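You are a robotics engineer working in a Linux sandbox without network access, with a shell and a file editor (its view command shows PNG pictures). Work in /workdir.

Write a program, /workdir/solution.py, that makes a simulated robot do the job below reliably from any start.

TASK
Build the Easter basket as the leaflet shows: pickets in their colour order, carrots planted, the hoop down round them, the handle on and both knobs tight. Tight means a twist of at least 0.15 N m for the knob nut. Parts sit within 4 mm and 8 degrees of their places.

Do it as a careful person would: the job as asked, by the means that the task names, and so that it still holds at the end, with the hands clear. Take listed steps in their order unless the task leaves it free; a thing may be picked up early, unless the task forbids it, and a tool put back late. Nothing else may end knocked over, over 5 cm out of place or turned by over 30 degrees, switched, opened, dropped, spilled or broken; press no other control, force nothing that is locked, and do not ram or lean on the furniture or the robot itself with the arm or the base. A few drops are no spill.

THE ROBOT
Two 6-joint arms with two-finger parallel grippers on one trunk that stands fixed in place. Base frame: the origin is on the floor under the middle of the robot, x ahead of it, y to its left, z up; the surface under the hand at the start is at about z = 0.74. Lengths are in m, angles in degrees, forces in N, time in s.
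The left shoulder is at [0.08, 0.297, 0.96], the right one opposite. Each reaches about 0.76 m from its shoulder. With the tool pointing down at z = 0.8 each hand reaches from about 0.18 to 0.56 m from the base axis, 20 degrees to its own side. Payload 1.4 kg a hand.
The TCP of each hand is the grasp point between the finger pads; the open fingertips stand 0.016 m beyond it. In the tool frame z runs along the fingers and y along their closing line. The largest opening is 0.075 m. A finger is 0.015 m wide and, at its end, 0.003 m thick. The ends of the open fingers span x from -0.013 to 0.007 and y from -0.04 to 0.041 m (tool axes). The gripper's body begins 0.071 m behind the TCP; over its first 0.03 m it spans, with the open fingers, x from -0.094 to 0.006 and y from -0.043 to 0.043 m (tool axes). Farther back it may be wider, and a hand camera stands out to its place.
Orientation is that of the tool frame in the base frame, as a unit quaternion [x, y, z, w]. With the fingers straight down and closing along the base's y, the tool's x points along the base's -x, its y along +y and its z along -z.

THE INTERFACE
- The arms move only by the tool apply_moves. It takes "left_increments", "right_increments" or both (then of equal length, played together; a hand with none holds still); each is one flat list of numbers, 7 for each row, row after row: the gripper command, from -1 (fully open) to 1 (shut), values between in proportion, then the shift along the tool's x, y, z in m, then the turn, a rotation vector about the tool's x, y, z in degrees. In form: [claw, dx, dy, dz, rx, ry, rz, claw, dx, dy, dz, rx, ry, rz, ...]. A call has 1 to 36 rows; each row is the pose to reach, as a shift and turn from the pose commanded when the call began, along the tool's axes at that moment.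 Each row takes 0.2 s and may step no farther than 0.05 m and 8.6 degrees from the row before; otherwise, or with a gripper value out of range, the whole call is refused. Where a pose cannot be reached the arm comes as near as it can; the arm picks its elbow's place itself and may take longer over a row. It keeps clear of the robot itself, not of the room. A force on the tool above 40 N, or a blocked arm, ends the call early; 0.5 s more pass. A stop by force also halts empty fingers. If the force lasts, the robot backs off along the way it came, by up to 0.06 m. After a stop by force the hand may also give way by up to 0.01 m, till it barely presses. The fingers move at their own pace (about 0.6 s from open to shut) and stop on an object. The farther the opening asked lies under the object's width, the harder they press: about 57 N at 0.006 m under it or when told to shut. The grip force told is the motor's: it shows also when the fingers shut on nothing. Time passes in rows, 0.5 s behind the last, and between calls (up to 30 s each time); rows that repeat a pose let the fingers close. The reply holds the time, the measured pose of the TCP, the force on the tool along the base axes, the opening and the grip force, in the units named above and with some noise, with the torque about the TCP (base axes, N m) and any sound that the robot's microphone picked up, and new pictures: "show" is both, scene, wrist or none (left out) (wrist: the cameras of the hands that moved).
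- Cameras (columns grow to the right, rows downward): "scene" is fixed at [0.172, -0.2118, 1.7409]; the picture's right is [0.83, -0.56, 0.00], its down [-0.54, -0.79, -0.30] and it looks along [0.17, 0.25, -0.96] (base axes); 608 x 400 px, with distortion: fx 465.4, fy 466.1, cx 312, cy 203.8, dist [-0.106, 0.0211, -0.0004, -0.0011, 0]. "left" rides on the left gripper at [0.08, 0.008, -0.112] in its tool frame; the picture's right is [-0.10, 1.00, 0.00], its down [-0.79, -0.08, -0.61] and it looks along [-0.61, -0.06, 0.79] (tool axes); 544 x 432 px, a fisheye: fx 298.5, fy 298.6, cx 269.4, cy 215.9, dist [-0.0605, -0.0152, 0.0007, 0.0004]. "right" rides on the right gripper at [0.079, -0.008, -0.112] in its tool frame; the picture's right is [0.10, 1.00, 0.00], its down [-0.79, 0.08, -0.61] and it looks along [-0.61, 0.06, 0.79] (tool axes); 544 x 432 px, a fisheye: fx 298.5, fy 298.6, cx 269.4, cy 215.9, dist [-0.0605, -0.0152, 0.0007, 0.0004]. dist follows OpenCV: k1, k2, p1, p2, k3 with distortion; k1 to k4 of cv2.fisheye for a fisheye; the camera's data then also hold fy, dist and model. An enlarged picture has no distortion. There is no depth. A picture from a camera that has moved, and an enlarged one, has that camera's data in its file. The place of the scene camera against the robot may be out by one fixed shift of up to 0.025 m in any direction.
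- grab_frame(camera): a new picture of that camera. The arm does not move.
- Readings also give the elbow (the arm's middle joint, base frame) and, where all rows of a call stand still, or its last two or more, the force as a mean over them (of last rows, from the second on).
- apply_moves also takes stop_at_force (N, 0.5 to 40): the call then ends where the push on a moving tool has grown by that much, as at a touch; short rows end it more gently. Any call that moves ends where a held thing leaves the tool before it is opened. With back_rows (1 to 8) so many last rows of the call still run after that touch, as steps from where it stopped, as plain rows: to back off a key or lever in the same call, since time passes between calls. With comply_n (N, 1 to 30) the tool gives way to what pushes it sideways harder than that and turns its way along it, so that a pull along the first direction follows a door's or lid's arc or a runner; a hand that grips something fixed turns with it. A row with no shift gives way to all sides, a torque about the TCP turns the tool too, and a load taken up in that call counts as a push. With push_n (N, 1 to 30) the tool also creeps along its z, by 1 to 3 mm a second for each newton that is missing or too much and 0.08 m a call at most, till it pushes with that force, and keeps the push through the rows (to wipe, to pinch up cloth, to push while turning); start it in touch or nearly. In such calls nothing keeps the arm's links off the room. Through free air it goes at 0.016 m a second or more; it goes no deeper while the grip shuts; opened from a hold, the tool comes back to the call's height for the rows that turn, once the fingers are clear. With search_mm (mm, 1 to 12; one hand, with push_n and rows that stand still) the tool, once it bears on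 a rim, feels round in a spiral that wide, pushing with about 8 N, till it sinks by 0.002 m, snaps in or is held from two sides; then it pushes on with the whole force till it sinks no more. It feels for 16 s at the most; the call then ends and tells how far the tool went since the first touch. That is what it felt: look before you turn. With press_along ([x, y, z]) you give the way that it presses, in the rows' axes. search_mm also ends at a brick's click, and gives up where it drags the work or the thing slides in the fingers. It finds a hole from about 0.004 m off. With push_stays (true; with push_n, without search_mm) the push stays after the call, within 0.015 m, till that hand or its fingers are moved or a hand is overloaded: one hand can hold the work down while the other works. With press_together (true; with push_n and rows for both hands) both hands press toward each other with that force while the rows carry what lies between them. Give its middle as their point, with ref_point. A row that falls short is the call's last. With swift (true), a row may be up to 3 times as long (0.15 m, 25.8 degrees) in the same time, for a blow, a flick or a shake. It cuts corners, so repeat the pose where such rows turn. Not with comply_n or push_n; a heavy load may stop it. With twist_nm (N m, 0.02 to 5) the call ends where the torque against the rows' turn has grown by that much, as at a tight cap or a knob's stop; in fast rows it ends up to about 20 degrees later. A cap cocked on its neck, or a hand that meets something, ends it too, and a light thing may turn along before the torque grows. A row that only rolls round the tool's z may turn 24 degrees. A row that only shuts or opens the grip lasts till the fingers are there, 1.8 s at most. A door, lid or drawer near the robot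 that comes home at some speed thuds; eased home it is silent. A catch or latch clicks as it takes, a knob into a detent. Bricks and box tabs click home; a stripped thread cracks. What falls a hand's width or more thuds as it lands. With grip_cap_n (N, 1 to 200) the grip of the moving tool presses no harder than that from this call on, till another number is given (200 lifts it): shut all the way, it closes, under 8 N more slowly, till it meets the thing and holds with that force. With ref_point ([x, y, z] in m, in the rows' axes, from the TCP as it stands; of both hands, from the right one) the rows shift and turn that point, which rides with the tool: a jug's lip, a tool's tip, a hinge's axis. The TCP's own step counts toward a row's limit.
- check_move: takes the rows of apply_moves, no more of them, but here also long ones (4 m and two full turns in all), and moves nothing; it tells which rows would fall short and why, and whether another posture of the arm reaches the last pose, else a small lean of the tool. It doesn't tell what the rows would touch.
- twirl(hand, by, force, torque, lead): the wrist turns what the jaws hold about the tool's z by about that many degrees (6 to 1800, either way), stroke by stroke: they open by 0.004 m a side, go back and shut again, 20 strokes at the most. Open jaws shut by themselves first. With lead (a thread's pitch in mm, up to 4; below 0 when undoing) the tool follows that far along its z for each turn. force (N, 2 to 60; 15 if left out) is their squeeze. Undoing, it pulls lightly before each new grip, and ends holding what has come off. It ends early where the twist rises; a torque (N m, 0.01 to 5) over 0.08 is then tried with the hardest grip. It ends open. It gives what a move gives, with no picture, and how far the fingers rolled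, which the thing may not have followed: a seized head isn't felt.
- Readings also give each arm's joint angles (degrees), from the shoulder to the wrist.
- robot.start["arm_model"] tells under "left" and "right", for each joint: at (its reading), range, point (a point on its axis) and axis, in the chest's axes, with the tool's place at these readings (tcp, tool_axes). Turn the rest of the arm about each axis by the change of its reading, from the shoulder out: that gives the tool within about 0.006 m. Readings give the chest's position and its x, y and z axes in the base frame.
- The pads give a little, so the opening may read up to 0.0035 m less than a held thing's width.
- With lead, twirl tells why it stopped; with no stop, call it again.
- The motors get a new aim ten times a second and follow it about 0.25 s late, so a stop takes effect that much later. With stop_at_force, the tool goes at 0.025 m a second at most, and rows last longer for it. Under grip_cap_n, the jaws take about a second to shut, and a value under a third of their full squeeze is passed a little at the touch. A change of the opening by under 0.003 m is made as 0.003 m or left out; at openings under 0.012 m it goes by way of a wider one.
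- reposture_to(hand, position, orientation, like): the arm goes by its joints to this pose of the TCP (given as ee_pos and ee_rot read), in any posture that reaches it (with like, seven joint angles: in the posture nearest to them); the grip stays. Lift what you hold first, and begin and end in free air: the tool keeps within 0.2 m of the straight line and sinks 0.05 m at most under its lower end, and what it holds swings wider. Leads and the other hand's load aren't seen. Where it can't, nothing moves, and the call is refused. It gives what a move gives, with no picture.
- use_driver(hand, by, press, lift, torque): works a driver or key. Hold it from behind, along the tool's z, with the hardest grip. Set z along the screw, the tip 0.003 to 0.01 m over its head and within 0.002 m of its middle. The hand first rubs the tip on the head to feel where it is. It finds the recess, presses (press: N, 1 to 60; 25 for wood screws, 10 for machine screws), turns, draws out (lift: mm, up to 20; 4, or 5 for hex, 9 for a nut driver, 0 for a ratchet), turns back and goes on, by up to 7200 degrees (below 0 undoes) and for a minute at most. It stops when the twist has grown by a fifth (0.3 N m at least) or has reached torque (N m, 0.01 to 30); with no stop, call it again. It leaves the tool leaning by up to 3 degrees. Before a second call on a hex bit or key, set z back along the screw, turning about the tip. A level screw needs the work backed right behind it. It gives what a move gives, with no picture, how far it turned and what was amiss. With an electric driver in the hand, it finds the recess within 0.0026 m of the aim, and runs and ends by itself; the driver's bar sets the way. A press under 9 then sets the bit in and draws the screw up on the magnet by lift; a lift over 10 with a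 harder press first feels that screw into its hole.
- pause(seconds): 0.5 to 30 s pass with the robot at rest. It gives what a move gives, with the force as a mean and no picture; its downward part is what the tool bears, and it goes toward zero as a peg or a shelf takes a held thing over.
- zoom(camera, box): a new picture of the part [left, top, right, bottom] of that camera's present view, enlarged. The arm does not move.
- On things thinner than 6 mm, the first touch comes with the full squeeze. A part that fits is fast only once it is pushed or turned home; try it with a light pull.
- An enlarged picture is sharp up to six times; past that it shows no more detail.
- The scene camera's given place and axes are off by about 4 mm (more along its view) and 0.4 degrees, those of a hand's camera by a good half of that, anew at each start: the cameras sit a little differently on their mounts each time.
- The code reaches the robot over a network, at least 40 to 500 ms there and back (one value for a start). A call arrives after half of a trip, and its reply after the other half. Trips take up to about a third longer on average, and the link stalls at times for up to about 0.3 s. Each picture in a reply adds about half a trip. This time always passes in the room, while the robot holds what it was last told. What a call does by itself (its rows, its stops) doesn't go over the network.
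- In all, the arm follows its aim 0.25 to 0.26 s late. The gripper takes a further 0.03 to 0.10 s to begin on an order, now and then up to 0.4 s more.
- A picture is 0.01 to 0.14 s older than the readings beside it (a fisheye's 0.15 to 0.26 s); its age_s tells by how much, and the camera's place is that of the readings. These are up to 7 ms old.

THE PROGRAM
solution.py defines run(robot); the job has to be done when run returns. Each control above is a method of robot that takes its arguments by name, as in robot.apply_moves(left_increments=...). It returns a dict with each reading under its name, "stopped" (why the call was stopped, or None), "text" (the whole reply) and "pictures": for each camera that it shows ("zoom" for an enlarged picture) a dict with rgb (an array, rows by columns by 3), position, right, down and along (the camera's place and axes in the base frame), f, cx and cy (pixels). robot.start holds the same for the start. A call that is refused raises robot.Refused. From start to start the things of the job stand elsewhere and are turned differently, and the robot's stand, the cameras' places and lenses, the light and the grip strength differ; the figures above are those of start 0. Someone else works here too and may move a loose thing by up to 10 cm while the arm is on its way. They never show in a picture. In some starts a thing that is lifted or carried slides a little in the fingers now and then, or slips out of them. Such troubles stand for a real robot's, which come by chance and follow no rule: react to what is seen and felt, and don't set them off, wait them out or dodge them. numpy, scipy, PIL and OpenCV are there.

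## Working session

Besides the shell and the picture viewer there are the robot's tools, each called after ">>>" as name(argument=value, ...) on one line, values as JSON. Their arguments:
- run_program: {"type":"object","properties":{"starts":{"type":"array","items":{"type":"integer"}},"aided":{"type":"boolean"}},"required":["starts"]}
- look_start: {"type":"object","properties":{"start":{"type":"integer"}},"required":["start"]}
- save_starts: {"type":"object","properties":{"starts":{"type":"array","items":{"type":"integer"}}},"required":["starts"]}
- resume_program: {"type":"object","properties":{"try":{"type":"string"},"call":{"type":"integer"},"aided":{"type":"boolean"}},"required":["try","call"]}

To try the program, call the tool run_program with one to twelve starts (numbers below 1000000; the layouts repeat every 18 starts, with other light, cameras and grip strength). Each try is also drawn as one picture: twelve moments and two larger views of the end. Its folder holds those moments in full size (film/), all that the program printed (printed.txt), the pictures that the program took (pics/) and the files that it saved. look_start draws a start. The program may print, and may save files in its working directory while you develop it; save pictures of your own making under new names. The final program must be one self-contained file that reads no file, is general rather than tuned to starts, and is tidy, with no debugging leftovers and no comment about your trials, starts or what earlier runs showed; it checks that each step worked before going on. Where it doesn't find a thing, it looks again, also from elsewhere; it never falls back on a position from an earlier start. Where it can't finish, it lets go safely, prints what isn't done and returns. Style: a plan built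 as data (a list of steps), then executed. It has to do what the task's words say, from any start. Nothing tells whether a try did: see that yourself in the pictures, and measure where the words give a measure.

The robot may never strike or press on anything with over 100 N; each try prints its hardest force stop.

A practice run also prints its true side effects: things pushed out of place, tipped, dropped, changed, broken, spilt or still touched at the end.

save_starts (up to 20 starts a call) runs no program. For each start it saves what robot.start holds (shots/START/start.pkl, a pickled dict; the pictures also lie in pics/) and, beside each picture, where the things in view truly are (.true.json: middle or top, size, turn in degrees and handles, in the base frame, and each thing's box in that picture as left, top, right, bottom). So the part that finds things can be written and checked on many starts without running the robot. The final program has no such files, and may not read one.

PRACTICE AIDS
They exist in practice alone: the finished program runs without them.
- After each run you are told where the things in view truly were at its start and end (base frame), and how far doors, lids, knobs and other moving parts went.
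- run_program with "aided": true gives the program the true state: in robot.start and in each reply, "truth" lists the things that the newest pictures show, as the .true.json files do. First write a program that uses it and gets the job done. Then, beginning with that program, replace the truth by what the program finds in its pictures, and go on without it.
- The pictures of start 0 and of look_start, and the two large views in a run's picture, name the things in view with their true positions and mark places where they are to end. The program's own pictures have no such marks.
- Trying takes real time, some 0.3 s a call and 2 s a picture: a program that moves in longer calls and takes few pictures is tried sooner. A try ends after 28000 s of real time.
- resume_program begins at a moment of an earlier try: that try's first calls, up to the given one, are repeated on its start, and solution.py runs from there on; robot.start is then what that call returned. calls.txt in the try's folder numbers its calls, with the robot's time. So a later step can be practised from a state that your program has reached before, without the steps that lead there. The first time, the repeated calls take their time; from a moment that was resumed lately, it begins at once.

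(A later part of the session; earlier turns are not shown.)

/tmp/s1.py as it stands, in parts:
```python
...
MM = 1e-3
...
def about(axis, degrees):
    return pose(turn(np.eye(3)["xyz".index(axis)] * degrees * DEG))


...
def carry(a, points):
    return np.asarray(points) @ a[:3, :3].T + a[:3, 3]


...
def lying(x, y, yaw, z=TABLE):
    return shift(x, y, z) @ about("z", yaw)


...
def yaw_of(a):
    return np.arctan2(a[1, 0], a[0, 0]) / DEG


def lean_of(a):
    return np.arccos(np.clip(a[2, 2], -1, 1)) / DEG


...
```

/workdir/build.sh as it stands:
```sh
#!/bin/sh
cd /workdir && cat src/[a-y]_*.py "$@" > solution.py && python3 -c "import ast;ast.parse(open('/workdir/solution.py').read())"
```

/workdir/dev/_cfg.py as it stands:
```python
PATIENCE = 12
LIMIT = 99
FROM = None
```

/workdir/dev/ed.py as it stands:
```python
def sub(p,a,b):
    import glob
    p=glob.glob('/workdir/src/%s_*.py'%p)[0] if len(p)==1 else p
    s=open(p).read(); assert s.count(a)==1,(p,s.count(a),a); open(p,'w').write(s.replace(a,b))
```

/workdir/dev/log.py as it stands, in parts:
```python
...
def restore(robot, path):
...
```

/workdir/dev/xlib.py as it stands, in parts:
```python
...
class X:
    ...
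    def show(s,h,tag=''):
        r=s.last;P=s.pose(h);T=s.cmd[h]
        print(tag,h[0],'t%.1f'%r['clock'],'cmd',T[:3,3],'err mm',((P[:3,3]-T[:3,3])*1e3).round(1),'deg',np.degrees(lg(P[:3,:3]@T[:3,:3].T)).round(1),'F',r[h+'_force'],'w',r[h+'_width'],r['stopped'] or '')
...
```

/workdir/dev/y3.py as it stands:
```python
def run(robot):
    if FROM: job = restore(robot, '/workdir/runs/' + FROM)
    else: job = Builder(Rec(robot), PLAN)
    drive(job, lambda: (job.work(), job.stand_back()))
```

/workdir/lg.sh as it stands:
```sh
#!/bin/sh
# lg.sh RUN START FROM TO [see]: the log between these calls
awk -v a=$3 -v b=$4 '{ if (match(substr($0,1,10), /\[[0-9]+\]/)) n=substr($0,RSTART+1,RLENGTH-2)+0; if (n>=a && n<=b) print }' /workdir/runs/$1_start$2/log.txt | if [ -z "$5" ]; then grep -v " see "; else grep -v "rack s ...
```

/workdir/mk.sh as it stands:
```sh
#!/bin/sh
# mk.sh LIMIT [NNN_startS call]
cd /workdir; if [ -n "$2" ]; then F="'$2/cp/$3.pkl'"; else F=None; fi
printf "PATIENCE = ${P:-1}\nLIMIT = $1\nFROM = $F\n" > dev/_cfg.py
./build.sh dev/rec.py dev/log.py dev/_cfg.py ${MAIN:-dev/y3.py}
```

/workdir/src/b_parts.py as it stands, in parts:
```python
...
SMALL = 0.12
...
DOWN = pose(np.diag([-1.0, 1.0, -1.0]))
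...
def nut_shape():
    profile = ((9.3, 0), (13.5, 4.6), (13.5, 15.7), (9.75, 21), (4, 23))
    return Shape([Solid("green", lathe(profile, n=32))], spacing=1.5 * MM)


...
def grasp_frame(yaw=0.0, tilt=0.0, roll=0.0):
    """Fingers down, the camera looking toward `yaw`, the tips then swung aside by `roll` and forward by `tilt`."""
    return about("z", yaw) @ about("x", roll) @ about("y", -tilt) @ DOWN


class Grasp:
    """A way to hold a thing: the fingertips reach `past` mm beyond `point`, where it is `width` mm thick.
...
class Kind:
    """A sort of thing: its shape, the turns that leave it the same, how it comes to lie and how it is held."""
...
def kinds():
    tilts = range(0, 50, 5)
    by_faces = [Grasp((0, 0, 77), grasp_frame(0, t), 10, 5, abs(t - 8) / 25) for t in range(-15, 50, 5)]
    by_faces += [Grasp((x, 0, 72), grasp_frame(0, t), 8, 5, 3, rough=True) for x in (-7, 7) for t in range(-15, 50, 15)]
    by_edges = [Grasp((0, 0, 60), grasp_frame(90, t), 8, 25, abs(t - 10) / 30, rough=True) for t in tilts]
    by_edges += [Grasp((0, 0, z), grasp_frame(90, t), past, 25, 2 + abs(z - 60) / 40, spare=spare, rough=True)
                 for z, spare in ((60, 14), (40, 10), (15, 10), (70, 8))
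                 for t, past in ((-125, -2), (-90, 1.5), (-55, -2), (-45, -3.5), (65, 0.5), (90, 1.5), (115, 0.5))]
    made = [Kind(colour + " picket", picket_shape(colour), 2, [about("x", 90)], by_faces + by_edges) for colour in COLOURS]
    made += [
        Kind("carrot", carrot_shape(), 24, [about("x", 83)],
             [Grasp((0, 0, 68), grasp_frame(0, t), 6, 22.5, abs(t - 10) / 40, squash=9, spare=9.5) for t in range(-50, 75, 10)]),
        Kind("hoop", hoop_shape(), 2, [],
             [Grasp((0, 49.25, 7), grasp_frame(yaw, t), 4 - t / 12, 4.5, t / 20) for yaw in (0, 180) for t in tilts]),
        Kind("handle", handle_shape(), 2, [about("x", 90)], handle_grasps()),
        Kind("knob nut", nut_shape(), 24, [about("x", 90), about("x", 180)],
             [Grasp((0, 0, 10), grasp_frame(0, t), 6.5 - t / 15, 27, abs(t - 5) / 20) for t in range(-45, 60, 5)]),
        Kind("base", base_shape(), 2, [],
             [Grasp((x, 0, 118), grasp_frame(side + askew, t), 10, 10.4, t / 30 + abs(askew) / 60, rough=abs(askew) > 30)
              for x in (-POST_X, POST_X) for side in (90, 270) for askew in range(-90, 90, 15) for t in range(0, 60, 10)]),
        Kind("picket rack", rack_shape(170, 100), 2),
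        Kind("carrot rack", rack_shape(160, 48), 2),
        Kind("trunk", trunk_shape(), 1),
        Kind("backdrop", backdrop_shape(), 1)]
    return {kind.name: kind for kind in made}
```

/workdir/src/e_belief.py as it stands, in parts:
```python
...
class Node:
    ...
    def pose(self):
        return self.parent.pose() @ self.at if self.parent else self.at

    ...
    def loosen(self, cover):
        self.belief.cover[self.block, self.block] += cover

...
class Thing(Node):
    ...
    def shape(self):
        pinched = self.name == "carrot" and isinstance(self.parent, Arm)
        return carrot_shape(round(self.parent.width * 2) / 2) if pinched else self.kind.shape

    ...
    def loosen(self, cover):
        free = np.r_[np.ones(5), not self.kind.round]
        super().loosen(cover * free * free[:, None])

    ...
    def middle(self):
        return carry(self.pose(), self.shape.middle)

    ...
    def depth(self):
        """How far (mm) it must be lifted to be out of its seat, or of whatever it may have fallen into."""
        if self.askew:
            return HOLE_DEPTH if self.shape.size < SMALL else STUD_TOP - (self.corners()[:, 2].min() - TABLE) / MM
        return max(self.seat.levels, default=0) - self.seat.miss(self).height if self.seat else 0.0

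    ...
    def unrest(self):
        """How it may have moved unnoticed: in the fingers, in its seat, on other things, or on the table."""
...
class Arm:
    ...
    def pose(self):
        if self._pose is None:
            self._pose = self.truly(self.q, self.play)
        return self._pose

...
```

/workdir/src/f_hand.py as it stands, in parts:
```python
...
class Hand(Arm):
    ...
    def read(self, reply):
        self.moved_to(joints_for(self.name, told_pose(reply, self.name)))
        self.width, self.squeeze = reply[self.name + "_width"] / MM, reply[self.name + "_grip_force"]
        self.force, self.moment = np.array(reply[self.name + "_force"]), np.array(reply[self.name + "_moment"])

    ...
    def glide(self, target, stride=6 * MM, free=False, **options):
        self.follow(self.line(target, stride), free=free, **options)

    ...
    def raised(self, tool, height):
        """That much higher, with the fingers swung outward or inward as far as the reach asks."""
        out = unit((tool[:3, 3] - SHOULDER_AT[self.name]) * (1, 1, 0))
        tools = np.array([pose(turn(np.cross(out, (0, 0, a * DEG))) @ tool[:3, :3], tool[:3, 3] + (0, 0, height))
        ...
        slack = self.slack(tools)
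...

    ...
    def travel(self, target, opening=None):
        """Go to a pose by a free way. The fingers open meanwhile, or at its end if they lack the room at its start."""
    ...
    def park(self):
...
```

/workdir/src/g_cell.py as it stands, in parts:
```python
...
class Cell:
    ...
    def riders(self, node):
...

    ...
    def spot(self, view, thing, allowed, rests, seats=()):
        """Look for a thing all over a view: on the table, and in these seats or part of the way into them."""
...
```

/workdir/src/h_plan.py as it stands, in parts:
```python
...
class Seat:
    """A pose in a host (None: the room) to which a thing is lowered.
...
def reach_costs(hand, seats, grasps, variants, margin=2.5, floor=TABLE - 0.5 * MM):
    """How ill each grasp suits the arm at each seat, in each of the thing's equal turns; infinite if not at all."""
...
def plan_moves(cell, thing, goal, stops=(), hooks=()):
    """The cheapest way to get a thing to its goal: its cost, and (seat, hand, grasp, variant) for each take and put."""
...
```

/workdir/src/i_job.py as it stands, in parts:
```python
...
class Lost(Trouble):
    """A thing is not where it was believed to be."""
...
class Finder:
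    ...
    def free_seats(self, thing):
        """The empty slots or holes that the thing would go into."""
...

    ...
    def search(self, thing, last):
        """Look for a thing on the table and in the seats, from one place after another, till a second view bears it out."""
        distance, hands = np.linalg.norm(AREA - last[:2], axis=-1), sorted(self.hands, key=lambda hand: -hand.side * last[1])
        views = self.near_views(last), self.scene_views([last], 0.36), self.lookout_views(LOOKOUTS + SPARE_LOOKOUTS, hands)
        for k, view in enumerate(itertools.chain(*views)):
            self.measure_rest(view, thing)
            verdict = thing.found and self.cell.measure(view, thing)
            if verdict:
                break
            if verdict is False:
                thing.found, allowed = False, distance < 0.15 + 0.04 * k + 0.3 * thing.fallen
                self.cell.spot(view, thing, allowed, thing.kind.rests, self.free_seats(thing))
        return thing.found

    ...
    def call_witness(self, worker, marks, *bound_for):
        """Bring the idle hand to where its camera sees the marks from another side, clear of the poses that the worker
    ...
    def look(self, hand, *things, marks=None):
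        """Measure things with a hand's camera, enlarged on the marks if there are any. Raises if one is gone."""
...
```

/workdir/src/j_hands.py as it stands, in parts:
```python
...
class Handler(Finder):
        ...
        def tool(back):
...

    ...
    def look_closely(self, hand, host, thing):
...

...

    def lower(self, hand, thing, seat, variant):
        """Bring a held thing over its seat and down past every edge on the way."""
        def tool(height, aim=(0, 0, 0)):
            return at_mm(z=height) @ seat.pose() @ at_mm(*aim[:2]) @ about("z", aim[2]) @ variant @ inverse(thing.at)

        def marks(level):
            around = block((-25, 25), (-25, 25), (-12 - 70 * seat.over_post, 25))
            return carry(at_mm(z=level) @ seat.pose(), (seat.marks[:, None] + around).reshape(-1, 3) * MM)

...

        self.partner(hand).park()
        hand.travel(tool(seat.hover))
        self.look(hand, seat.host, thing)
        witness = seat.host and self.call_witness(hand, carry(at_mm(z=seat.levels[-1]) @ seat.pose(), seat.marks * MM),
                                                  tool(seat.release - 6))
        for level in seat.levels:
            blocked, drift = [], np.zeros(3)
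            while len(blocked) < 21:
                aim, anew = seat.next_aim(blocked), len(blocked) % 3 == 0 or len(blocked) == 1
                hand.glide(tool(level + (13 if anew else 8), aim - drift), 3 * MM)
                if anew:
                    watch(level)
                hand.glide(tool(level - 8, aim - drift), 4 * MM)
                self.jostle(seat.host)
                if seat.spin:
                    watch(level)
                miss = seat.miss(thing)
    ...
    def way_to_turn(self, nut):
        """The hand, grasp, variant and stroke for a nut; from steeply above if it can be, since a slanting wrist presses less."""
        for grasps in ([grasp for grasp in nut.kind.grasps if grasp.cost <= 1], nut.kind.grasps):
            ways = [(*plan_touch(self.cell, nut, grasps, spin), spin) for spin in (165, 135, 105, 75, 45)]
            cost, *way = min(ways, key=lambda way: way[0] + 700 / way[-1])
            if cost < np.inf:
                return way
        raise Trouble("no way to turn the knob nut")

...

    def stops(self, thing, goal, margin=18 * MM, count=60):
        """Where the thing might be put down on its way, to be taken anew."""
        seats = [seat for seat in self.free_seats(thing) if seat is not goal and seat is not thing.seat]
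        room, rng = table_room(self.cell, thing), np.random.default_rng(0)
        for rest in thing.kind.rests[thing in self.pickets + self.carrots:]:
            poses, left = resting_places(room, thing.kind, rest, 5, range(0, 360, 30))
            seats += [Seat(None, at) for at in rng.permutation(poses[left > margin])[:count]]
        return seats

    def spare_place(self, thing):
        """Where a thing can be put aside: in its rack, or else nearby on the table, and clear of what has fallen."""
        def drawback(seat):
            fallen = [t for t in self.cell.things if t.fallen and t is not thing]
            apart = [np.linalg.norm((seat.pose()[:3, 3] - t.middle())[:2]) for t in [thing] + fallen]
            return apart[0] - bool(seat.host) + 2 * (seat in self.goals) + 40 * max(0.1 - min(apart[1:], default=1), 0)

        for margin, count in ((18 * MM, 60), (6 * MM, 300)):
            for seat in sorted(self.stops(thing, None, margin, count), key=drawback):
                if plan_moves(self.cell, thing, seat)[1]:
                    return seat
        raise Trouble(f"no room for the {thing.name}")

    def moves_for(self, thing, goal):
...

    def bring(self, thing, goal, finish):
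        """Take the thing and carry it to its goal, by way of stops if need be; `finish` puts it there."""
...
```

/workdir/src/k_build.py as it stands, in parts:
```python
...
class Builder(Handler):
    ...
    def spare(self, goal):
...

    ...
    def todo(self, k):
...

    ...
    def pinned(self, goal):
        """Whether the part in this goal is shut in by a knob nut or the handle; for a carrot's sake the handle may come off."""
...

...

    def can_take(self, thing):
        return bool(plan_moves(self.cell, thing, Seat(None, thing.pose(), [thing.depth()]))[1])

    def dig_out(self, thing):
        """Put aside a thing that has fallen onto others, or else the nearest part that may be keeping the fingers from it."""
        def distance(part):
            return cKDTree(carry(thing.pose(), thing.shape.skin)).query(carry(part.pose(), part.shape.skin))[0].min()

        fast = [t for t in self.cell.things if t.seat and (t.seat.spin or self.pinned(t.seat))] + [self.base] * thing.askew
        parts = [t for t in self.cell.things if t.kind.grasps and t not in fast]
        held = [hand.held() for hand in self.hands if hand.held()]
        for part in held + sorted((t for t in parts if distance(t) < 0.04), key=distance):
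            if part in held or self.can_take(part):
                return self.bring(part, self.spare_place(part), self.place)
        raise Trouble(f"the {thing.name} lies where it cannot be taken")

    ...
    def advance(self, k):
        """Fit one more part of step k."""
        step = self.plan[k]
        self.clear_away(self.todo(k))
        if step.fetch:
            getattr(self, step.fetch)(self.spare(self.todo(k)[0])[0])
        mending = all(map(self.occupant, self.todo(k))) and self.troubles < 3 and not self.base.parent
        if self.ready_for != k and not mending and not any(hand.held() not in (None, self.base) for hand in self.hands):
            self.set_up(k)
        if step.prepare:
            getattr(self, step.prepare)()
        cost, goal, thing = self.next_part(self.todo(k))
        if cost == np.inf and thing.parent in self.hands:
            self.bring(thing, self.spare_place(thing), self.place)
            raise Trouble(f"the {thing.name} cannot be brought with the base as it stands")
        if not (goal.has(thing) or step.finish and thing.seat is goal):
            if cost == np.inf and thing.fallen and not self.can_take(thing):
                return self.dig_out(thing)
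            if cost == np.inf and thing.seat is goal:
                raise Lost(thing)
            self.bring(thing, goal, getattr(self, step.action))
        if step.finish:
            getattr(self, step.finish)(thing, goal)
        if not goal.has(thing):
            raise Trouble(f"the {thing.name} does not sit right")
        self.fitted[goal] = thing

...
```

```bash
cd /workdir && cp -r src bak/ctx19a && cat > /tmp/e1.py <<'E'
import sys; sys.path.insert(0,'dev')
from ed import sub
sub('b', '''    made += [
        Kind("carrot"''', '''    nut_grasps = [Grasp((0, 0, 10), grasp_frame(0, t), 6.5 - t / 15, 27, abs(t - 5) / 20) for t in range(-45, 60, 5)]
    nut_grasps += [Grasp((0, 0, 10), grasp_frame(0, t), 4, 27, 4, rough=True) for t in (-140, -90, 90, 140)]
    made += [
        Kind("carrot"''')
sub('b', '''        Kind("knob nut", nut_shape(), 24, [about("x", 90), about("x", 180)],
             [Grasp((0, 0, 10), grasp_frame(0, t), 6.5 - t / 15, 27, abs(t - 5) / 20) for t in range(-45, 60, 5)]),
''', '''        Kind("knob nut", nut_shape(), 24, [about("x", 90), about("x", 180)], nut_grasps),
''')
sub('j', '''        for grasps in ([grasp for grasp in nut.kind.grasps if grasp.cost <= 1], nut.kind.grasps):
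            ways =''', '''        for limit in (1, 3):
            grasps = [grasp for grasp in nut.kind.grasps if grasp.cost <= limit and not grasp.rough] if limit < 3 else [grasp for grasp in nut.kind.grasps if not grasp.rough]
            ways =''')
sub('j', '''        for limit in (1, 3):
            grasps = [grasp for grasp in nut.kind.grasps if grasp.cost <= limit and not grasp.rough] if limit < 3 else [grasp for grasp in nut.kind.grasps if not grasp.rough]
''', '''        for limit in (1, np.inf):
            grasps = [grasp for grasp in nut.kind.grasps if grasp.cost <= limit and not grasp.rough]
''')
sub('j', '''    def stops(self, thing, goal, margin=18 * MM, count=60):
        """Where the thing might be put down on its way, to be taken anew."""''', '''    def stops(self, thing, goal, margin=18 * MM, count=60, release=0.0):
        """Where the thing might be put down on its way, to be taken anew."""''')
sub('j', '''            seats += [Seat(None, at) for at in rng.permutation(poses[left > margin])[:count]]''',
 '''            seats += [Seat(None, at, release=release, lift=16 + release) for at in rng.permutation(poses[left > margin])[:count]]''')
sub('j', '''        for margin, count in ((18 * MM, 60), (6 * MM, 300)):
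            for seat in sorted(self.stops(thing, None, margin, count), key=drawback):''',
 '''        for margin, count, release in ((18 * MM, 60, 0), (6 * MM, 300, 0), (18 * MM, 60, 12), (18 * MM, 60, 24)):
            for seat in sorted(self.stops(thing, None, margin, count, release), key=drawback):''')
sub('j', '''    def lower(self, hand, thing, seat, variant):''', '''    def show(self, hand, thing, seat):
        """Lift a held thing to where the other hand's camera can tell how it sits in the fingers."""
        hand.travel(hand.raised(hand.pose(), 0.09))
        thing.loosen(thing.unrest())
        witness = self.call_witness(hand, carry(thing.pose(), seat.marks * MM))
        if witness:
            self.look(witness, seat.host)
            for onlooker in (witness, hand, witness):
                self.look_closely(onlooker, seat.host, thing)
            witness.park()

    def lower(self, hand, thing, seat, variant):''')
sub('j', '''            while len(blocked) < 21:
                aim, anew''', '''            for attempt in range(21):
                if attempt % 7 == 2 and not (witness or seat.over_post):
                    hand.glide(tool(seat.hover), 3 * MM)
                    self.show(hand, thing, seat)
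                    hand.travel(tool(seat.hover))
                    blocked, drift = [], np.zeros(3)
                aim, anew''')
sub('i', '''                thing.found, allowed = False, distance < 0.15 + 0.04 * k + 0.3 * thing.fallen
                self.cell.spot(view, thing, allowed, thing.kind.rests, self.free_seats(thing))''',
'''                thing.found, allowed = False, distance < 0.15 + 0.04 * k + 0.3 * thing.fallen
                rests = thing.kind.rests[:1 if thing in self.loose and not thing.fallen and k < 5 else None]
                self.cell.spot(view, thing, allowed, rests, self.free_seats(thing))''')
sub('k', '''        """Put aside a thing that has fallen onto others, or else the nearest part that may be keeping the fingers from it."""''',
'''        """Put aside a thing that has fallen onto others, or else the part that most likely keeps the fingers from it."""''')
sub('k', '''        fast = [t for t in self.cell.things if t.seat and (t.seat.spin or self.pinned(t.seat))] + [self.base] * thing.askew
        parts = [t for t in self.cell.things if t.kind.grasps and t not in fast]
        held = [hand.held() for hand in self.hands if hand.held()]
        for part in held + sorted((t for t in parts if distance(t) < 0.04), key=distance):
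            if part in held or self.can_take(part):
                return self.bring(part, self.spare_place(part), self.place)
        raise''', '''        def to_blame(part):
            group = [t for t in (part, *self.cell.riders(part)) if t.found]
            for found in (False, True):
                for member in group:
                    member.found = found
                freed = freed if found else self.can_take(thing)
            return freed and (part is not self.base or self.troubles < 3)

        fast = [t for t in self.cell.things if t.seat and (t.seat.spin or self.pinned(t.seat))]
        fast += [self.base] * (thing.askew and thing.shape.size > SMALL)
        parts = [t for t in self.cell.things if t.kind.grasps and t not in fast and distance(t) < 0.04]
        held = [hand.held() for hand in self.hands if hand.held()]
        for part in held + sorted(parts, key=lambda t: (t is not thing, not to_blame(t), t is self.base, distance(t))):
            if part in held or self.can_take(part):
                self.bring(part, self.spare_place(part), self.place)
                if part is self.base and thing.askew:
                    raise Lost(thing)
                return
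        raise''')
sub('k', '''            group = [t for t in (part, *self.cell.riders(part)) if t.found]
            for found in (False, True):
                for member in group:
                    member.found = found
                freed = freed if found else self.can_take(thing)
            return freed''', '''            freed = self.can_take(thing, without=part)
            return freed''')
sub('k', '''            freed = self.can_take(thing, without=part)
            return freed and (part''', '''            return self.can_take(thing, [part, *self.cell.riders(part)]) and (part''')
sub('k', '''    def can_take(self, thing):
        return bool(plan_moves(self.cell, thing, Seat(None, thing.pose(), [thing.depth()]))[1])
''', '''    def can_take(self, thing, without=()):
        cell = copy.copy(self.cell)
        cell.things = [t for t in cell.things if t not in without]
        return bool(plan_moves(cell, thing, Seat(None, thing.pose(), [thing.depth()]))[1])
''')
sub('k', '''            if cost == np.inf and thing.fallen and not self.can_take(thing):
                return self.dig_out(thing)
            if cost == np.inf and thing.seat is goal:
                raise Lost(thing)
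''', '''            if cost == np.inf and self.troubles % 4 < 3 and (thing.fallen or self.troubles > 1) and not self.can_take(thing):
                return self.dig_out(thing)
            if cost == np.inf and (thing.seat is goal or self.troubles % 2):
                raise Lost(thing)
''')
E
python3 /tmp/e1.py && P=12 ./mk.sh 99 && cat > dev/r4.py <<'E'
import sys, time
exec(open('/workdir/dev/q2.py').read().split('def why')[0])
job=restore(R,'/workdir/runs/077_start2087/cp/705.pkl')
goal=job.todo(6)[0]; nut=job.spare(goal)[0]
P(len(nut.kind.grasps)); nut.kind.grasps=kinds()['knob nut'].grasps
def go(tag):
    t=time.time(); c,m=job.moves_for(nut,goal)
    P(tag, round(c,1), [(s.pose()[:2,3].round(2).tolist(), round(lean_of(s.pose())), h.name[0], round(lean_of(g.at@DOWN))) for s,h,g,v in m], round(time.time()-t))
go('as believed')
x,y,_=nut.middle()
for tag,rest,yaw in (('upright',0,0),('lying 90',1,90),('lying 200',1,200),('upside down',2,0)):
    nut.at=lying(x,y,yaw)@nut.kind.rests[rest]; go(tag)
E
timeout 500 python3 dev/r4.py
```

```text
25
as believed 22.6 [([0.3, -0.18], 90, 'r', 90), ([0.56, -0.11], 90, 'r', 90), ([0.56, -0.11], 90, 'r', 55), ([0.39, 0.05], 0, 'r', 55)] 2
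upright 2.0 [([0.28, -0.18], 0, 'l', 15), ([0.39, 0.05], 0, 'l', 15)] 0
lying 90 6.1 [([0.27, -0.18], 90, 'r', 55), ([0.39, 0.05], 0, 'r', 55)] 0
lying 200 6.0 [([0.29, -0.19], 90, 'r', 55), ([0.39, 0.05], 0, 'r', 55)] 0
upside down inf [] 1
```

```bash
cd /workdir && cat > dev/r4.py <<'E'
import sys, time
exec(open('/workdir/dev/q2.py').read().split('def why')[0])
job=restore(R,'/workdir/runs/077_start2087/cp/705.pkl')
goal=job.todo(6)[0]; nut=job.spare(goal)[0]
ts=list(range(-180,180,10))
G=[Grasp((0, 0, 10), grasp_frame(0, t), 4, 27, 4, rough=True) for t in ts]
for r in range(3):
    seats=[Seat(None,lying(0.42,-0.1,yaw)@nut.kind.rests[r]) for yaw in range(0,360,30)]
    c=reach_costs(job.hands[1],seats,G,nut.kind.variants)
    P(r,[(t,int(n)) for t,n in zip(ts,np.isfinite(c).any(2).sum(0)) if n])
E
timeout 500 python3 dev/r4.py
```

```text
0 [(-30, 12), (-20, 12), (-10, 12), (0, 12), (10, 12), (20, 12), (30, 12), (40, 12), (50, 12)]
1 [(-120, 6), (-110, 8), (-100, 9), (-90, 9), (-80, 8), (-70, 7), (-60, 7), (-50, 7), (-40, 6), (60, 6), (70, 8), (80, 9), (90, 9), (100, 8), (110, 7), (120, 7), (130, 7), (140, 6)]
2 [(-180, 12), (-170, 12), (-160, 12), (-150, 12), (-140, 12), (-130, 12), (150, 12), (160, 12), (170, 12)]
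```

```bash
cd /workdir && sed -i 's/for t in (-140, -90, 90, 140)\]/for t in (-125, -90, 90, 145)]/; s/grasp_frame(0, t), 4, 27, 4, rough=True)/grasp_frame(0, t), 3, 27, 4, rough=True)/' src/b_parts.py && P=12 ./mk.sh 99 && cat > dev/r4.py <<'E'
import sys, time
exec(open('/workdir/dev/q2.py').read().split('def why')[0])
job=restore(R,'/workdir/runs/077_start2087/cp/705.pkl')
goal=job.todo(6)[0]; nut=job.spare(goal)[0]
def go(tag):
    t=time.time(); c,m=job.moves_for(nut,goal)
    P(tag, round(c,1), [(s.pose()[:2,3].round(2).tolist(), round(lean_of(s.pose())), h.name[0], round(lean_of(g.at@DOWN))) for s,h,g,v in m], round(time.time()-t))
x,y,_=nut.middle()
for tag,rest,yaw in (('upside down',2,0),):
    nut.at=lying(x,y,yaw)@nut.kind.rests[rest]; go(tag)
job=restore(R,'/workdir/runs/077_start2083/cp/264.pkl')
h=job.hands[0]; th=h.held(); t=time.time(); s=job.spare_place(th); P(s.pose()[:3,3], s.release, time.time()-t)
job=restore(R,'/workdir/runs/077_start2075/cp/116.pkl')
th=[t for t in job.cell.things if t.askew][0]
def bring(part, seat, finish): P('bring', part.name, seat.pose()[:3,3], yaw_of(seat.pose()))
job.bring=bring; t=time.time()
try: job.dig_out(th)
except Trouble as e: P(e)
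P(time.time()-t, job.troubles)
E
timeout 500 python3 dev/r4.py
```

```text
upside down 36.5 [([0.28, -0.18], 180, 'r', 125), ([0.3, -0.19], 90, 'r', 125), ([0.3, -0.19], 90, 'r', 90), ([0.44, -0.15], 90, 'r', 90), ([0.44, -0.15], 90, 'r', 55), ([0.39, 0.05], 0, 'r', 55)] 2
[0.546 0.064 0.745] 12 2.2473435401916504Traceback (most recent call last):
  File "/workdir/dev/r4.py", line 17, in <module>
    try: job.dig_out(th)
         ~~~~~~~~~~~^^^^
  File "<string>", line 2753, in new
  File "<string>", line 2569, in dig_out
TypeError: can't multiply sequence by non-int of type 'numpy.bool'
```

```bash
cd /workdir && cat > /tmp/e2.py <<'E'
import sys; sys.path.insert(0,'dev')
from ed import sub
sub('k', '''        fast += [self.base] * (thing.askew and thing.shape.size > SMALL)
''', '''        fast += [self.base] if thing.askew and thing.shape.size > SMALL else []
''')
E
python3 /tmp/e2.py; P=12 ./mk.sh 99; timeout 500 python3 dev/r4.py | tail -3; cat mk.sh; grep -n "def restore" -A40 dev/log.py | head -70
```

```text
bring base [0.42 0.   0.74] 180.0
the blue picket is not where it was
1.3430004119873047 0
#!/bin/sh
# mk.sh LIMIT [NNN_startS call]
cd /workdir; if [ -n "$2" ]; then F="'$2/cp/$3.pkl'"; else F=None; fi
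printf "PATIENCE = ${P:-1}\nLIMIT = $1\nFROM = $F\n" > dev/_cfg.py
./build.sh dev/rec.py dev/log.py dev/_cfg.py ${MAIN:-dev/y3.py}
60:def restore(robot, path):
61-    job, n = _U(open(path, 'rb')).load(); job.cell.robot = Rec(robot); job.cell.robot.n = n
62-    fresh = kinds()
63-    for name, kind in job.cell.kinds.items(): kind.__dict__.update(fresh[name].__dict__)
64-    for t in job.cell.things: t.__dict__.pop('shape', None)
65-    job.cell.trunk.at = at_mm(-10, 0, 5)
66-    job.plan = PLAN; job.troubles = 0; job.doubted = []
67-    for t in job.cell.things:
68-        for k in ('false_alarms', 'fallen', 'askew'): t.__dict__.setdefault(k, 0)
69-    for step, seats in zip(PLAN, job.seats):
70-        for (_, at), seat in zip(step.parts, seats):
71-            dz = at[2] * MM - seat.at[2, 3]; seat.at[2, 3] += dz
72-            seat.__init__(seat.host, seat.at, kind=seat.kind, **step.seat)
73-            if abs(dz) > 1e-6 and seat in job.fitted: job.settle(job.fitted[seat], seat)
74-    for seat in job.rack_slots + job.rack_holes: seat.__init__(seat.host, seat.at, seat.levels)
75-    for h in job.hands:
76-        h.__dict__.setdefault('press', 0.0); h.load = h.burden()
77-        if h.grasp is not None and h.held(): h.grasp = min(h.held().kind.grasps, key=lambda g: abs(g.at - h.grasp.at).sum())
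78-    return job
79-class Enough(Exception): pass
80-LIMIT = 99
81-def _adv(job, k):
82-    checkpoint(job)
83-    if len(job.fitted) >= LIMIT: raise Enough
84-_wrap(Builder, 'advance', before=_adv, after=lambda j, k: print('FITTED', *[(t.name, np.round(g.miss(t), 1)) for g, t in list(j.fitted.items())[-1:]]))
85-def drive(job, go):
86-    try: go()
87-    except Enough: pass
88-    except Exception: builtins.print(traceback.format_exc()[-700:])
89-    r = job.cell.robot
90-    builtins.print('fitted', len(job.fitted), 'calls', r.n, 'real %.0f busy %.0f' % (time.time() - r.t0, r.busy))
91-_wrap(Arm, 'loosen', before=lambda s, x: print('== BEARINGS', s.name))
```

```bash
cd /workdir && P=12 ./mk.sh 4 077_start2075 116
```

```text
(no output)
```

>>> resume_program(try="077_start2075", call=116)

```text
start 2075: the program ran to its end; ended at 503 s after 122 calls; force stops 0; side effects: none; picture: runs/078_start2075/film.png
truly, at the start (base frame, m): basket base middle [0.408, 0.045, 0.816], turned 169.0 degrees; pink picket middle [0.416, 0.228, 0.791], turned -91.0 degrees; yellow picket middle [0.371, 0.177, 0.791], turned -91.0 degrees; blue picket middle [0.328, 0.23, 0.791], turned -91.0 degrees; lilac picket middle [0.46, 0.228, 0.791], turned -91.0 degrees; lilac picket middle [0.415, 0.176, 0.791], turned -91.0 degrees; blue picket middle [0.372, 0.229, 0.791], turned -91.0 degrees; yellow picket middle [0.327, 0.178, 0.791], turned -91.0 degrees; pink picket middle [0.459, 0.176, 0.791], turned -91.0 degrees; felt carrot middle [0.256, 0.259, 0.798], turned -92.0 degrees; felt carrot middle [0.254, 0.203, 0.798], turned -92.0 degrees; felt carrot middle [0.253, 0.147, 0.798], turned -92.0 degrees; basket hoop middle [0.458, -0.19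, 0.747], turned 99.0 degrees; basket handle middle [0.216, -0.117, 0.757], turned 104.0 degrees; knob nut middle [0.272, 0.023, 0.752], turned -2.0 degrees; knob nut middle [0.349, -0.157, 0.752], turned -155.0 degrees
truly, at the end (base frame, m): basket base middle [0.343, -0.013, 0.816], turned 60.0 degrees; pink picket middle [0.359, -0.076, 0.791], turned -120.0 degrees; yellow picket middle [0.369, 0.177, 0.791], turned -91.0 degrees; blue picket middle [0.396, 0.103, 0.742], turned -110.0 degrees; lilac picket middle [0.46, 0.228, 0.791], turned -91.0 degrees; lilac picket middle [0.403, 0.006, 0.791], turned -120.0 degrees; blue picket middle [0.388, -0.021, 0.791], turned -120.0 degrees; yellow picket middle [0.372, -0.047, 0.791], turned 60.0 degrees; pink picket middle [0.459, 0.176, 0.791], turned -91.0 degrees; felt carrot middle [0.256, 0.259, 0.798], turned -92.0 degrees; felt carrot middle [0.254, 0.203, 0.798], turned -92.0 degrees; felt carrot middle [0.253, 0.147, 0.798], turned -92.0 degrees; basket hoop middle [0.458, -0.19, 0.747], turned 99.0 degrees; basket handle middle [0.216, -0.117, 0.757], turned 104.0 degrees; knob nut middle [0.272, 0.023, 0.752], turned -2.0 degrees; knob nut middle [0.349, -0.157, 0.752], turned -155.0 degrees
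fitted 4 calls 238 real 340 busy 291
```

```bash
cd /workdir && grep "^==\|Trying\|found at\|FITTED" runs/078_start2075/log.txt | cut -c1-130; P=12 ./mk.sh 7 077_start2083 206
```

```text
== DIG blue picket
== TAKE left base tilt 10 [0.37  0.034 0.741]
== LOWER left base None [0.42 0.   0.74]
Trying again: the blue picket is not where it was.
== LOCATE blue picket [0.41  0.131 0.76 ]
   found at [0.401 0.1   0.742] lean 90  low 0.0
== TAKE left base tilt 10 [0.418 0.    0.74 ]
== LOWER left base None [ 0.348 -0.016  0.74 ]
== INSPECT
== TAKE left blue picket tilt 10 [0.379 0.227 0.746]
== LOWER left blue picket base [ 0.393 -0.024  0.747]
FITTED ('blue picket', array([ 0. , -0. ,  0. ,  0.9,  0.1]))
== TAKE left lilac picket tilt 10 [0.422 0.174 0.746]
== LOWER left lilac picket base [0.408 0.002 0.747]
FITTED ('lilac picket', array([ 0. , -0.1,  0. ,  0.9,  0.3]))
== INSPECT
```

>>> resume_program(try="077_start2083", call=206)

```text
start 2083: the program ran to its end; ended at 448 s after 53 calls; force stops 0; side effects: none; picture: runs/079_start2083/film.png
truly, at the start (base frame, m): basket base middle [0.513, 0.085, 0.816], turned 90.0 degrees; pink picket middle [0.422, 0.348, 0.791], turned -80.0 degrees; yellow picket middle [0.388, 0.289, 0.791], turned -80.0 degrees; blue picket middle [0.336, 0.333, 0.791], turned -80.0 degrees; lilac picket middle [0.466, 0.355, 0.791], turned -80.0 degrees; lilac picket middle [0.431, 0.296, 0.791], turned -80.0 degrees; blue picket middle [0.379, 0.34, 0.791], turned -80.0 degrees; yellow picket middle [0.345, 0.281, 0.791], turned -80.0 degrees; pink picket middle [0.475, 0.304, 0.791], turned -80.0 degrees; felt carrot middle [0.266, 0.338, 0.798], turned -102.0 degrees; felt carrot middle [0.255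, 0.283, 0.798], turned -102.0 degrees; felt carrot middle [0.243, 0.228, 0.798], turned -102.0 degrees; basket hoop middle [0.302, -0.022, 0.747], turned 81.0 degrees; basket handle middle [0.191, -0.047, 0.757], turned -83.0 degrees; knob nut middle [0.376, 0.152, 0.752], turned 85.0 degrees; knob nut middle [0.417, -0.166, 0.752], turned -143.0 degrees
truly, at the end (base frame, m): basket base middle [0.475, 0.14, 0.816], turned 74.0 degrees; pink picket middle [0.503, 0.083, 0.791], turned 74.0 degrees; yellow picket middle [0.512, 0.113, 0.791], turned 75.0 degrees; blue picket middle [0.52, 0.143, 0.791], turned -105.0 degrees; lilac picket middle [0.466, 0.355, 0.791], turned -80.0 degrees; lilac picket middle [0.53, 0.173, 0.792], turned -105.0 degrees; blue picket middle [0.379, 0.34, 0.791], turned -80.0 degrees; yellow picket middle [0.345, 0.281, 0.791], turned -80.0 degrees; pink picket middle [0.475, 0.304, 0.791], turned -80.0 degrees; felt carrot middle [0.463, 0.101, 0.798], turned -17.0 degrees; felt carrot middle [0.485, 0.178, 0.798], turned 119.0 degrees; felt carrot middle [0.475, 0.139, 0.798], turned -30.0 degrees; basket hoop middle [0.302, -0.022, 0.747], turned 81.0 degrees; basket handle middle [0.191, -0.047, 0.757], turned -83.0 degrees; knob nut middle [0.376, 0.152, 0.752], turned 85.0 degrees; knob nut middle [0.417, -0.166, 0.752], turned -143.0 degrees
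fitted 7 calls 259 real 90 busy 70
```

```bash
cd /workdir; ./lg.sh 079 2083 222 260 see | grep -v "see . \(pink\|blue\|yellow\|lilac\|hoop\|handle\|knob\|picket\|carrot rack\)" | cut -c1-130 | head -70
```

```text
 [222] see l carrot share 0.87/0.92 n 93 moved [1.5 0.2 0.7 0.4 -1.3 0.]
[223] t392 l grip 10 F [0. -0.8 1.] w 13.3 19.1
[224] t395 l glide z106.7 err [0.9 -0.4 1.6 0.2 0. 0.1] F [0.3 0.3 -0.8] w 12.9 19.3
 [225] see l base share 0.83/0.95 n 341 moved [1.4 -0.3 -0.8 -0.1 0.1 -0.2]
 [226] see l carrot share 0.94/0.96 n 76 moved [-2.2 0.8 0.5 0.6 1.3 -0.]
== LOWER left carrot base [0.457 0.139 0.747]
[227] t401 l travel [0.452 0.141 0.849] err [0.1 1.3 0.7 -0.1 -0.2 0.] F [0.4 0.6 1.8] w 12.9 18.8
 [228] see l base share 0.85/0.88 n 421 moved [1. -2.6 -2.4 -0.4 0.1 -0.3]
 [228] see l base share 0.85/0.88 n 421 moved [1. -2.6 -2.4 -0.4 0.1 -0.3]
 [228] see l carrot share 0.93/0.93 n 79 moved [-0. -0.6 -0.2 -0.2 -0.1 -0.]
== NO WITNESS
[229] t403 l glide z105.9 err [0.5 0.8 -0.4 -0. 0.2 -0.2] F [-0.3 0.5 0.8] w 12.9 19.1
 [230] see l base share 0.93/0.94 n 104 moved [-0. -0.6 0.5 0.1 -0. -0.1]
 [230] see l carrot share 0.84/0.95 n 44 moved [-1.7 0.2 1.2 0.1 1.5 -0.]
 [230] see l carrot share 0.88/0.92 n 42 moved [-6.8 0.5 5.1 0.2 2.6 -1.4]
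[231] t405 l glide z84.8 err [3.7 -0.9 8.7 0.1 -1.2 0.] F [-1.2 -0.1 5.5] w 12.9 18.9
 BLOCKED 1 [0. 5.4 -0.] aim [-0.1 0.1 0.]
[232] t407 l glide z105.8 err [0.7 0.1 -0.7 -0.2 -0.1 -0.1] F [0. -1.1 -1.9] w 12.9 18.5
 [233] see l base share 0.92/0.92 n 102 moved [0.3 -0.3 1.1 0.1 -0.1 -0.1]
 [233] see l carrot share 0.67/0.99 n 42 moved [-4. 0.5 1.6 0.3 3.4 -0.]
 [233] see l carrot share 0.86/0.92 n 44 moved [-14.5 1. 5.2 0.5 7.7 -1.3]
[234] t410 l glide z83.9 err [4.1 -2.7 8.4 0.5 -1.5 0.3] F [-1.1 0.6 5.9] w 13.3 19.4
[235] t411 l glide z107.9 err [0.7 -0. -0.4 0. -0.4 0.1] F [0.1 0.5 -3.1] w 12.9 19.3
[236] t414 l travel [0.456 0.14 0.938] err [-0.2 0.7 -1.5 -0. 0.3 -0.1] F [0.1 0.2 -1.3] w 12.9 19.3
[237] t418 r travel [0.376 0.011 0.937] err [1.9 -1.6 0.8 0.5 -0.1 0.] F [0. 0.1 1.4] w 75.1 0.1
 [238] see r base share 0.87/0.89 n 401 moved [-1.7 -1.5 -2.4 0. 0. 0.4]
 [238] see r base share 0.87/0.89 n 401 moved [-1.7 -1.5 -2.4 0. 0. 0.4]
 [239] see r base share 0.66/0.70 n 110 moved [-0.4 -0.3 0. 0. -0.2 -0.]
 [239] see r base share 0.66/0.69 n 110 moved [-1.4 -0.3 -0.1 -0.1 -0.2 0.]
 [239] see r carrot share 0.80/0.80 n 78 moved [-12.8 -3.5 1.7 -2.5 6.5 -0.]
 [239] see r carrot share 0.81/0.81 n 76 moved [-13.9 -8.3 2.8 -6.2 7.4 -0.7]
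 [240] see r base share 0.95/0.96 n 361 moved [-0.3 0.2 -0. 0.1 0.1 -0.1]
 [240] see r base share 0.95/0.96 n 361 moved [-0.3 0.2 -0. 0.1 0.1 -0.1]
 [240] see r carrot share 0.99/0.99 n 78 moved [0.9 0.5 -0. 0.4 -0. 0.]
 [241] see l carrot share 0.90/0.90 n 81 moved [0.6 0.4 0.4 0.2 -0.1 0.]
 [242] see r base share 0.91/0.97 n 56 moved [-0.1 -0.4 0.2 0. -0.2 0.]
 [242] see r carrot share 0.80/0.80 n 77 moved [0.3 -0.4 -0.1 -0.1 0.3 0.]
 [242] see r carrot share 0.81/0.81 n 76 moved [-0.4 -3.6 0.6 -2.5 0.8 -0.6]
[243] t426 r travel [0.25 -0.45 1.] err [1.6 0.8 0. -0.1 -0.3 0.] F [0.9 0.4 0.1] w 75.1 0.1
[244] t428 l travel [0.459 0.14 0.847] err [0. 0.3 1.1 -0.1 0.3 0.2] F [-0.5 -0.5 2.2] w 12.9 18.7
[245] t429 l glide z104.2 err [-0.7 0.2 -1.1 0. 0.1 0.1] F [-0.4 0.3 1.5] w 12.9 18.9
 [246] see l base share 0.92/0.93 n 96 moved [2.4 -1.3 -0.4 -0.1 -0.1 -0.4]
 [246] see l carrot share 0.80/0.94 n 46 moved [-0.1 -0.1 0.5 -0.1 0.1 -0.]
 [246] see l carrot share 0.84/0.89 n 44 moved [-8.6 0.3 5.9 -0. 3.2 -1.6]
[247] t431 l glide z82.9 err [0.7 0.3 -0.8 0.2 -0. -0.1] F [1. 0.2 1.9] w 12.9 18.9
[248] t433 l glide z75.9 err [0.9 -0.2 3. 0.2 -0.5 -0.1] F [0. 0.5 3.9] w 12.9 19.2
 miss [0.3 1.6 0. 0.6 -0.]
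[250] t434 l grip 24 F [0.5 1. 1.] w 24.1 0.0
[251] t436 l grip 32 F [-0.5 0.6 -0.4] w 32.2 0.1
[252] t438 l glide z114.0 err [0.7 0.3 -0.6 0.1 -0.1 0.] F [2. -1.2 -0.7] w 32.2 0.0
 [253] see l base share 0.87/0.89 n 436 moved [0.4 0.6 -0.2 -0.1 -0.1 -0.1]
 [253] see l base share 0.87/0.89 n 436 moved [0.4 0.6 -0.2 -0.1 -0.1 -0.1]
 [253] see l carrot share 0.90/0.96 n 91 moved [-0.2 -0.4 -0.2 0.3 1.7 0.]
FITTED ('carrot', array([0., 0., -0., 1., 0.]))
== INSPECT
[254] t441 l travel [0.363 0.185 0.993] err [0.3 -1.8 -2.1 0.3 0.5 0.] F [-0.1 -1.1 -1.3] w 75.1 0.1
 [255] see l base share 0.86/0.94 n 238 moved [0.9 -0.1 -0.3 0.1 -0.1 -0.1]
 [255] see l base share 0.86/0.94 n 238 moved [0.9 -0.1 -0.3 0.1 -0.1 -0.1]
 [256] see l carrot share 0.87/0.90 n 90 moved [0. 0.4 -0.1 0.3 2.2 0.]
 [256] see l carrot share 0.94/0.94 n 84 moved [-0.8 -0.2 -0.2 -1.2 1.3 0.]
 [256] see l carrot share 0.83/0.89 n 91 moved [0.3 0.4 -0.2 1.8 0.1 -0.]
 [256] see l carrot share 0.83/0.89 n 89 moved [0.3 0.4 -0.6 2.2 0.2 -0.]
[257] t447 r travel [0.376 0.011 1.005] err [1.7 -1.6 -0.5 0.2 0.2 0.] F [0.3 -0.7 1.1] w 75.1 0.0
 [258] see r base share 0.92/0.96 n 284 moved [-0.9 -0.8 -0.4 -0.1 0.1 0.2]
 [258] see r base share 0.92/0.96 n 284 moved [-0.9 -0.8 -0.4 -0.1 0.1 0.2]
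 [259] see r carrot share 0.93/0.95 n 18 moved [-0.6 0.2 0.9 -0.7 -1.1 0.]
 [259] see r carrot share 0.95/0.95 n 45 moved [-0.3 -0.5 0.2 0.1 -0.2 0.]
 [259] see r carrot share 0.97/0.97 n 26 moved [-0.2 1.2 0.5 -0.8 0.6 0.]
 worst [1. 0.4 1.5 2.4 0.3] carrots [np.float64(0.4), np.float64(0.4), np.float64(1.6)] 
CHECKPOINT 259 fitted 7 real 90
```

```bash
cd /workdir && for r in runs/06[0-9]_* runs/07[0-7]_*; do n=$(grep -c "Trying again" $r/printed.txt); if [ $n -gt 2 ]; then echo "$(basename $r) $n: $(grep 'Trying again' $r/printed.txt | sed 's/Trying again: //; s/the //g' | uniq -c | sed 's/^ *//' | tr '\n' ';' | cut -c1-260)"; fi; done; cat runs/07[0-7]_*/printed.txt | grep "Trying again" | sed 's/pink\|blue\|yellow\|lilac//' | sort | uniq -c | sort -rn | head -30
```

```text
(no output)
```

```bash
cd /workdir && for r in runs/06[0-9]_* runs/07[0-7]_*; do n=$(grep -c "Trying again" $r/log.txt); if [ $n -gt 2 ]; then echo "$(basename $r) $n: $(grep 'Trying again' $r/log.txt | sed 's/Trying again: //; s/the //g; s/ is not where it was/ LOST/' | uniq -c | sed 's/^ *//' | tr '\n' ';' | cut -c1-260)"; fi; done
```

```text
060_start1031 4: 4 handle LOST.;
060_start1036 4: 1 left arm stopped: stopped in row 24 (left hand): held thing left tool; commanded pose is now measured one.;3 blue picket LOST.;
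060_start1039 3: 1 blue picket does not go down.;1 yellow picket LOST.;1 blue picket LOST.;
062_start1036 5: 5 no way to bring blue picket.;
063_start1036 3: 1 left arm is held back.;1 left arm stopped: stopped in row 3 (left hand): force on tool passed its limit at 40 N (readings are from after stop); commanded pose is now measured one.;1 fingers missed blue picket.;
064_start1026 6: 2 injected drop.;1 lilac picket LOST.;3 no room for pink picket.;
064_start1033 6: 1 injected drop.;1 left arm stopped: stopped in row 1 (left hand): held thing left tool; commanded pose is now measured one.;4 injected drop.;
064_start1037 12: 1 lilac picket LOST.;1 carrot LOST.;2 carrot does not sit right.;2 left arm stopped: it fell short.;1 injected drop.;4 hoop is nowhere to be seen.;1 blue picket LOST.;
064_start1040 7: 3 injected drop.;1 pink picket LOST.;1 out of reach.;1 no way to bring pink picket.;1 no room for pink picket.;
065_start1027 7: 2 injected drop.;1 out of reach.;4 no room for yellow picket.;
065_start1028 6: 1 injected drop.;5 lilac picket lies where it cannot be taken.;
065_start1034 6: 2 base stops short of its seat.;2 out of reach.;1 base stops short of its seat.;1 base LOST.;
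065_start1041 6: 1 injected drop.;5 lilac picket lies where it cannot be taken.;
066_start2018 8: 1 base LOST.;7 base is nowhere to be seen.;
066_start2019 11: 2 carrot stops short of its seat.;1 carrot LOST.;1 base LOST.;7 base is nowhere to be seen.;
066_start2021 8: 1 base LOST.;7 base is nowhere to be seen.;
066_start2024 3: 1 carrot LOST.;2 carrot does not sit right.;
066_start2026 8: 3 left arm stopped: it fell short.;1 picket rack LOST.;4 picket rack is nowhere to be seen.;
067_start2019 3: 1 lilac picket LOST.;2 no way to bring lilac picket.;
071_start2036 8: 1 right arm stopped: stopped in row 7 (right hand): arm was blocked; commanded pose is now measured one.;4 right arm stopped: stopped in row 5 (right hand): arm was blocked; commanded pose is now measured one.;1 right arm stopped: stopped in row 7 (right hand)
071_start2040 5: 1 carrot LOST.;2 carrot does not sit right.;2 carrot LOST.;
072_start2045 17: 7 left arm stopped: it fell short.;1 carrot LOST.;1 out of reach.;1 carrot LOST.;5 carrot does not sit right.;1 carrot LOST.;1 pink picket LOST.;
073_start2045 4: 3 left arm stopped: it fell short.;1 picket rack LOST.;
075_start2063 18: 3 left arm stopped: it fell short.;1 picket rack LOST.;1 out of reach.;1 lilac picket LOST.;12 yellow picket LOST.;
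075_start2068 3: 1 pink picket stops short of its seat.;1 carrot LOST.;1 pink picket does not go down.;
076_start2081 5: 1 picket rack LOST.;3 pink picket does not go down.;1 pink picket LOST.;
077_start2075 12: 1 left arm stopped: stopped in row 19 (left hand): held thing left tool; commanded pose is now measured one.;11 blue picket lies where it cannot be taken.;
077_start2083 12: 1 out of reach.;11 no room for carrot.;
077_start2087 13: 1 knob nut LOST.;12 no way to bring knob nut.;
```

```bash
cd /workdir && P=12 ./mk.sh 99 && awk 'length>130' src/*.py | head; cp -r src bak/ctx19b; df -h /workdir | tail -1
```

```text
/dev/vda        252G   28G   54G  34% /
```

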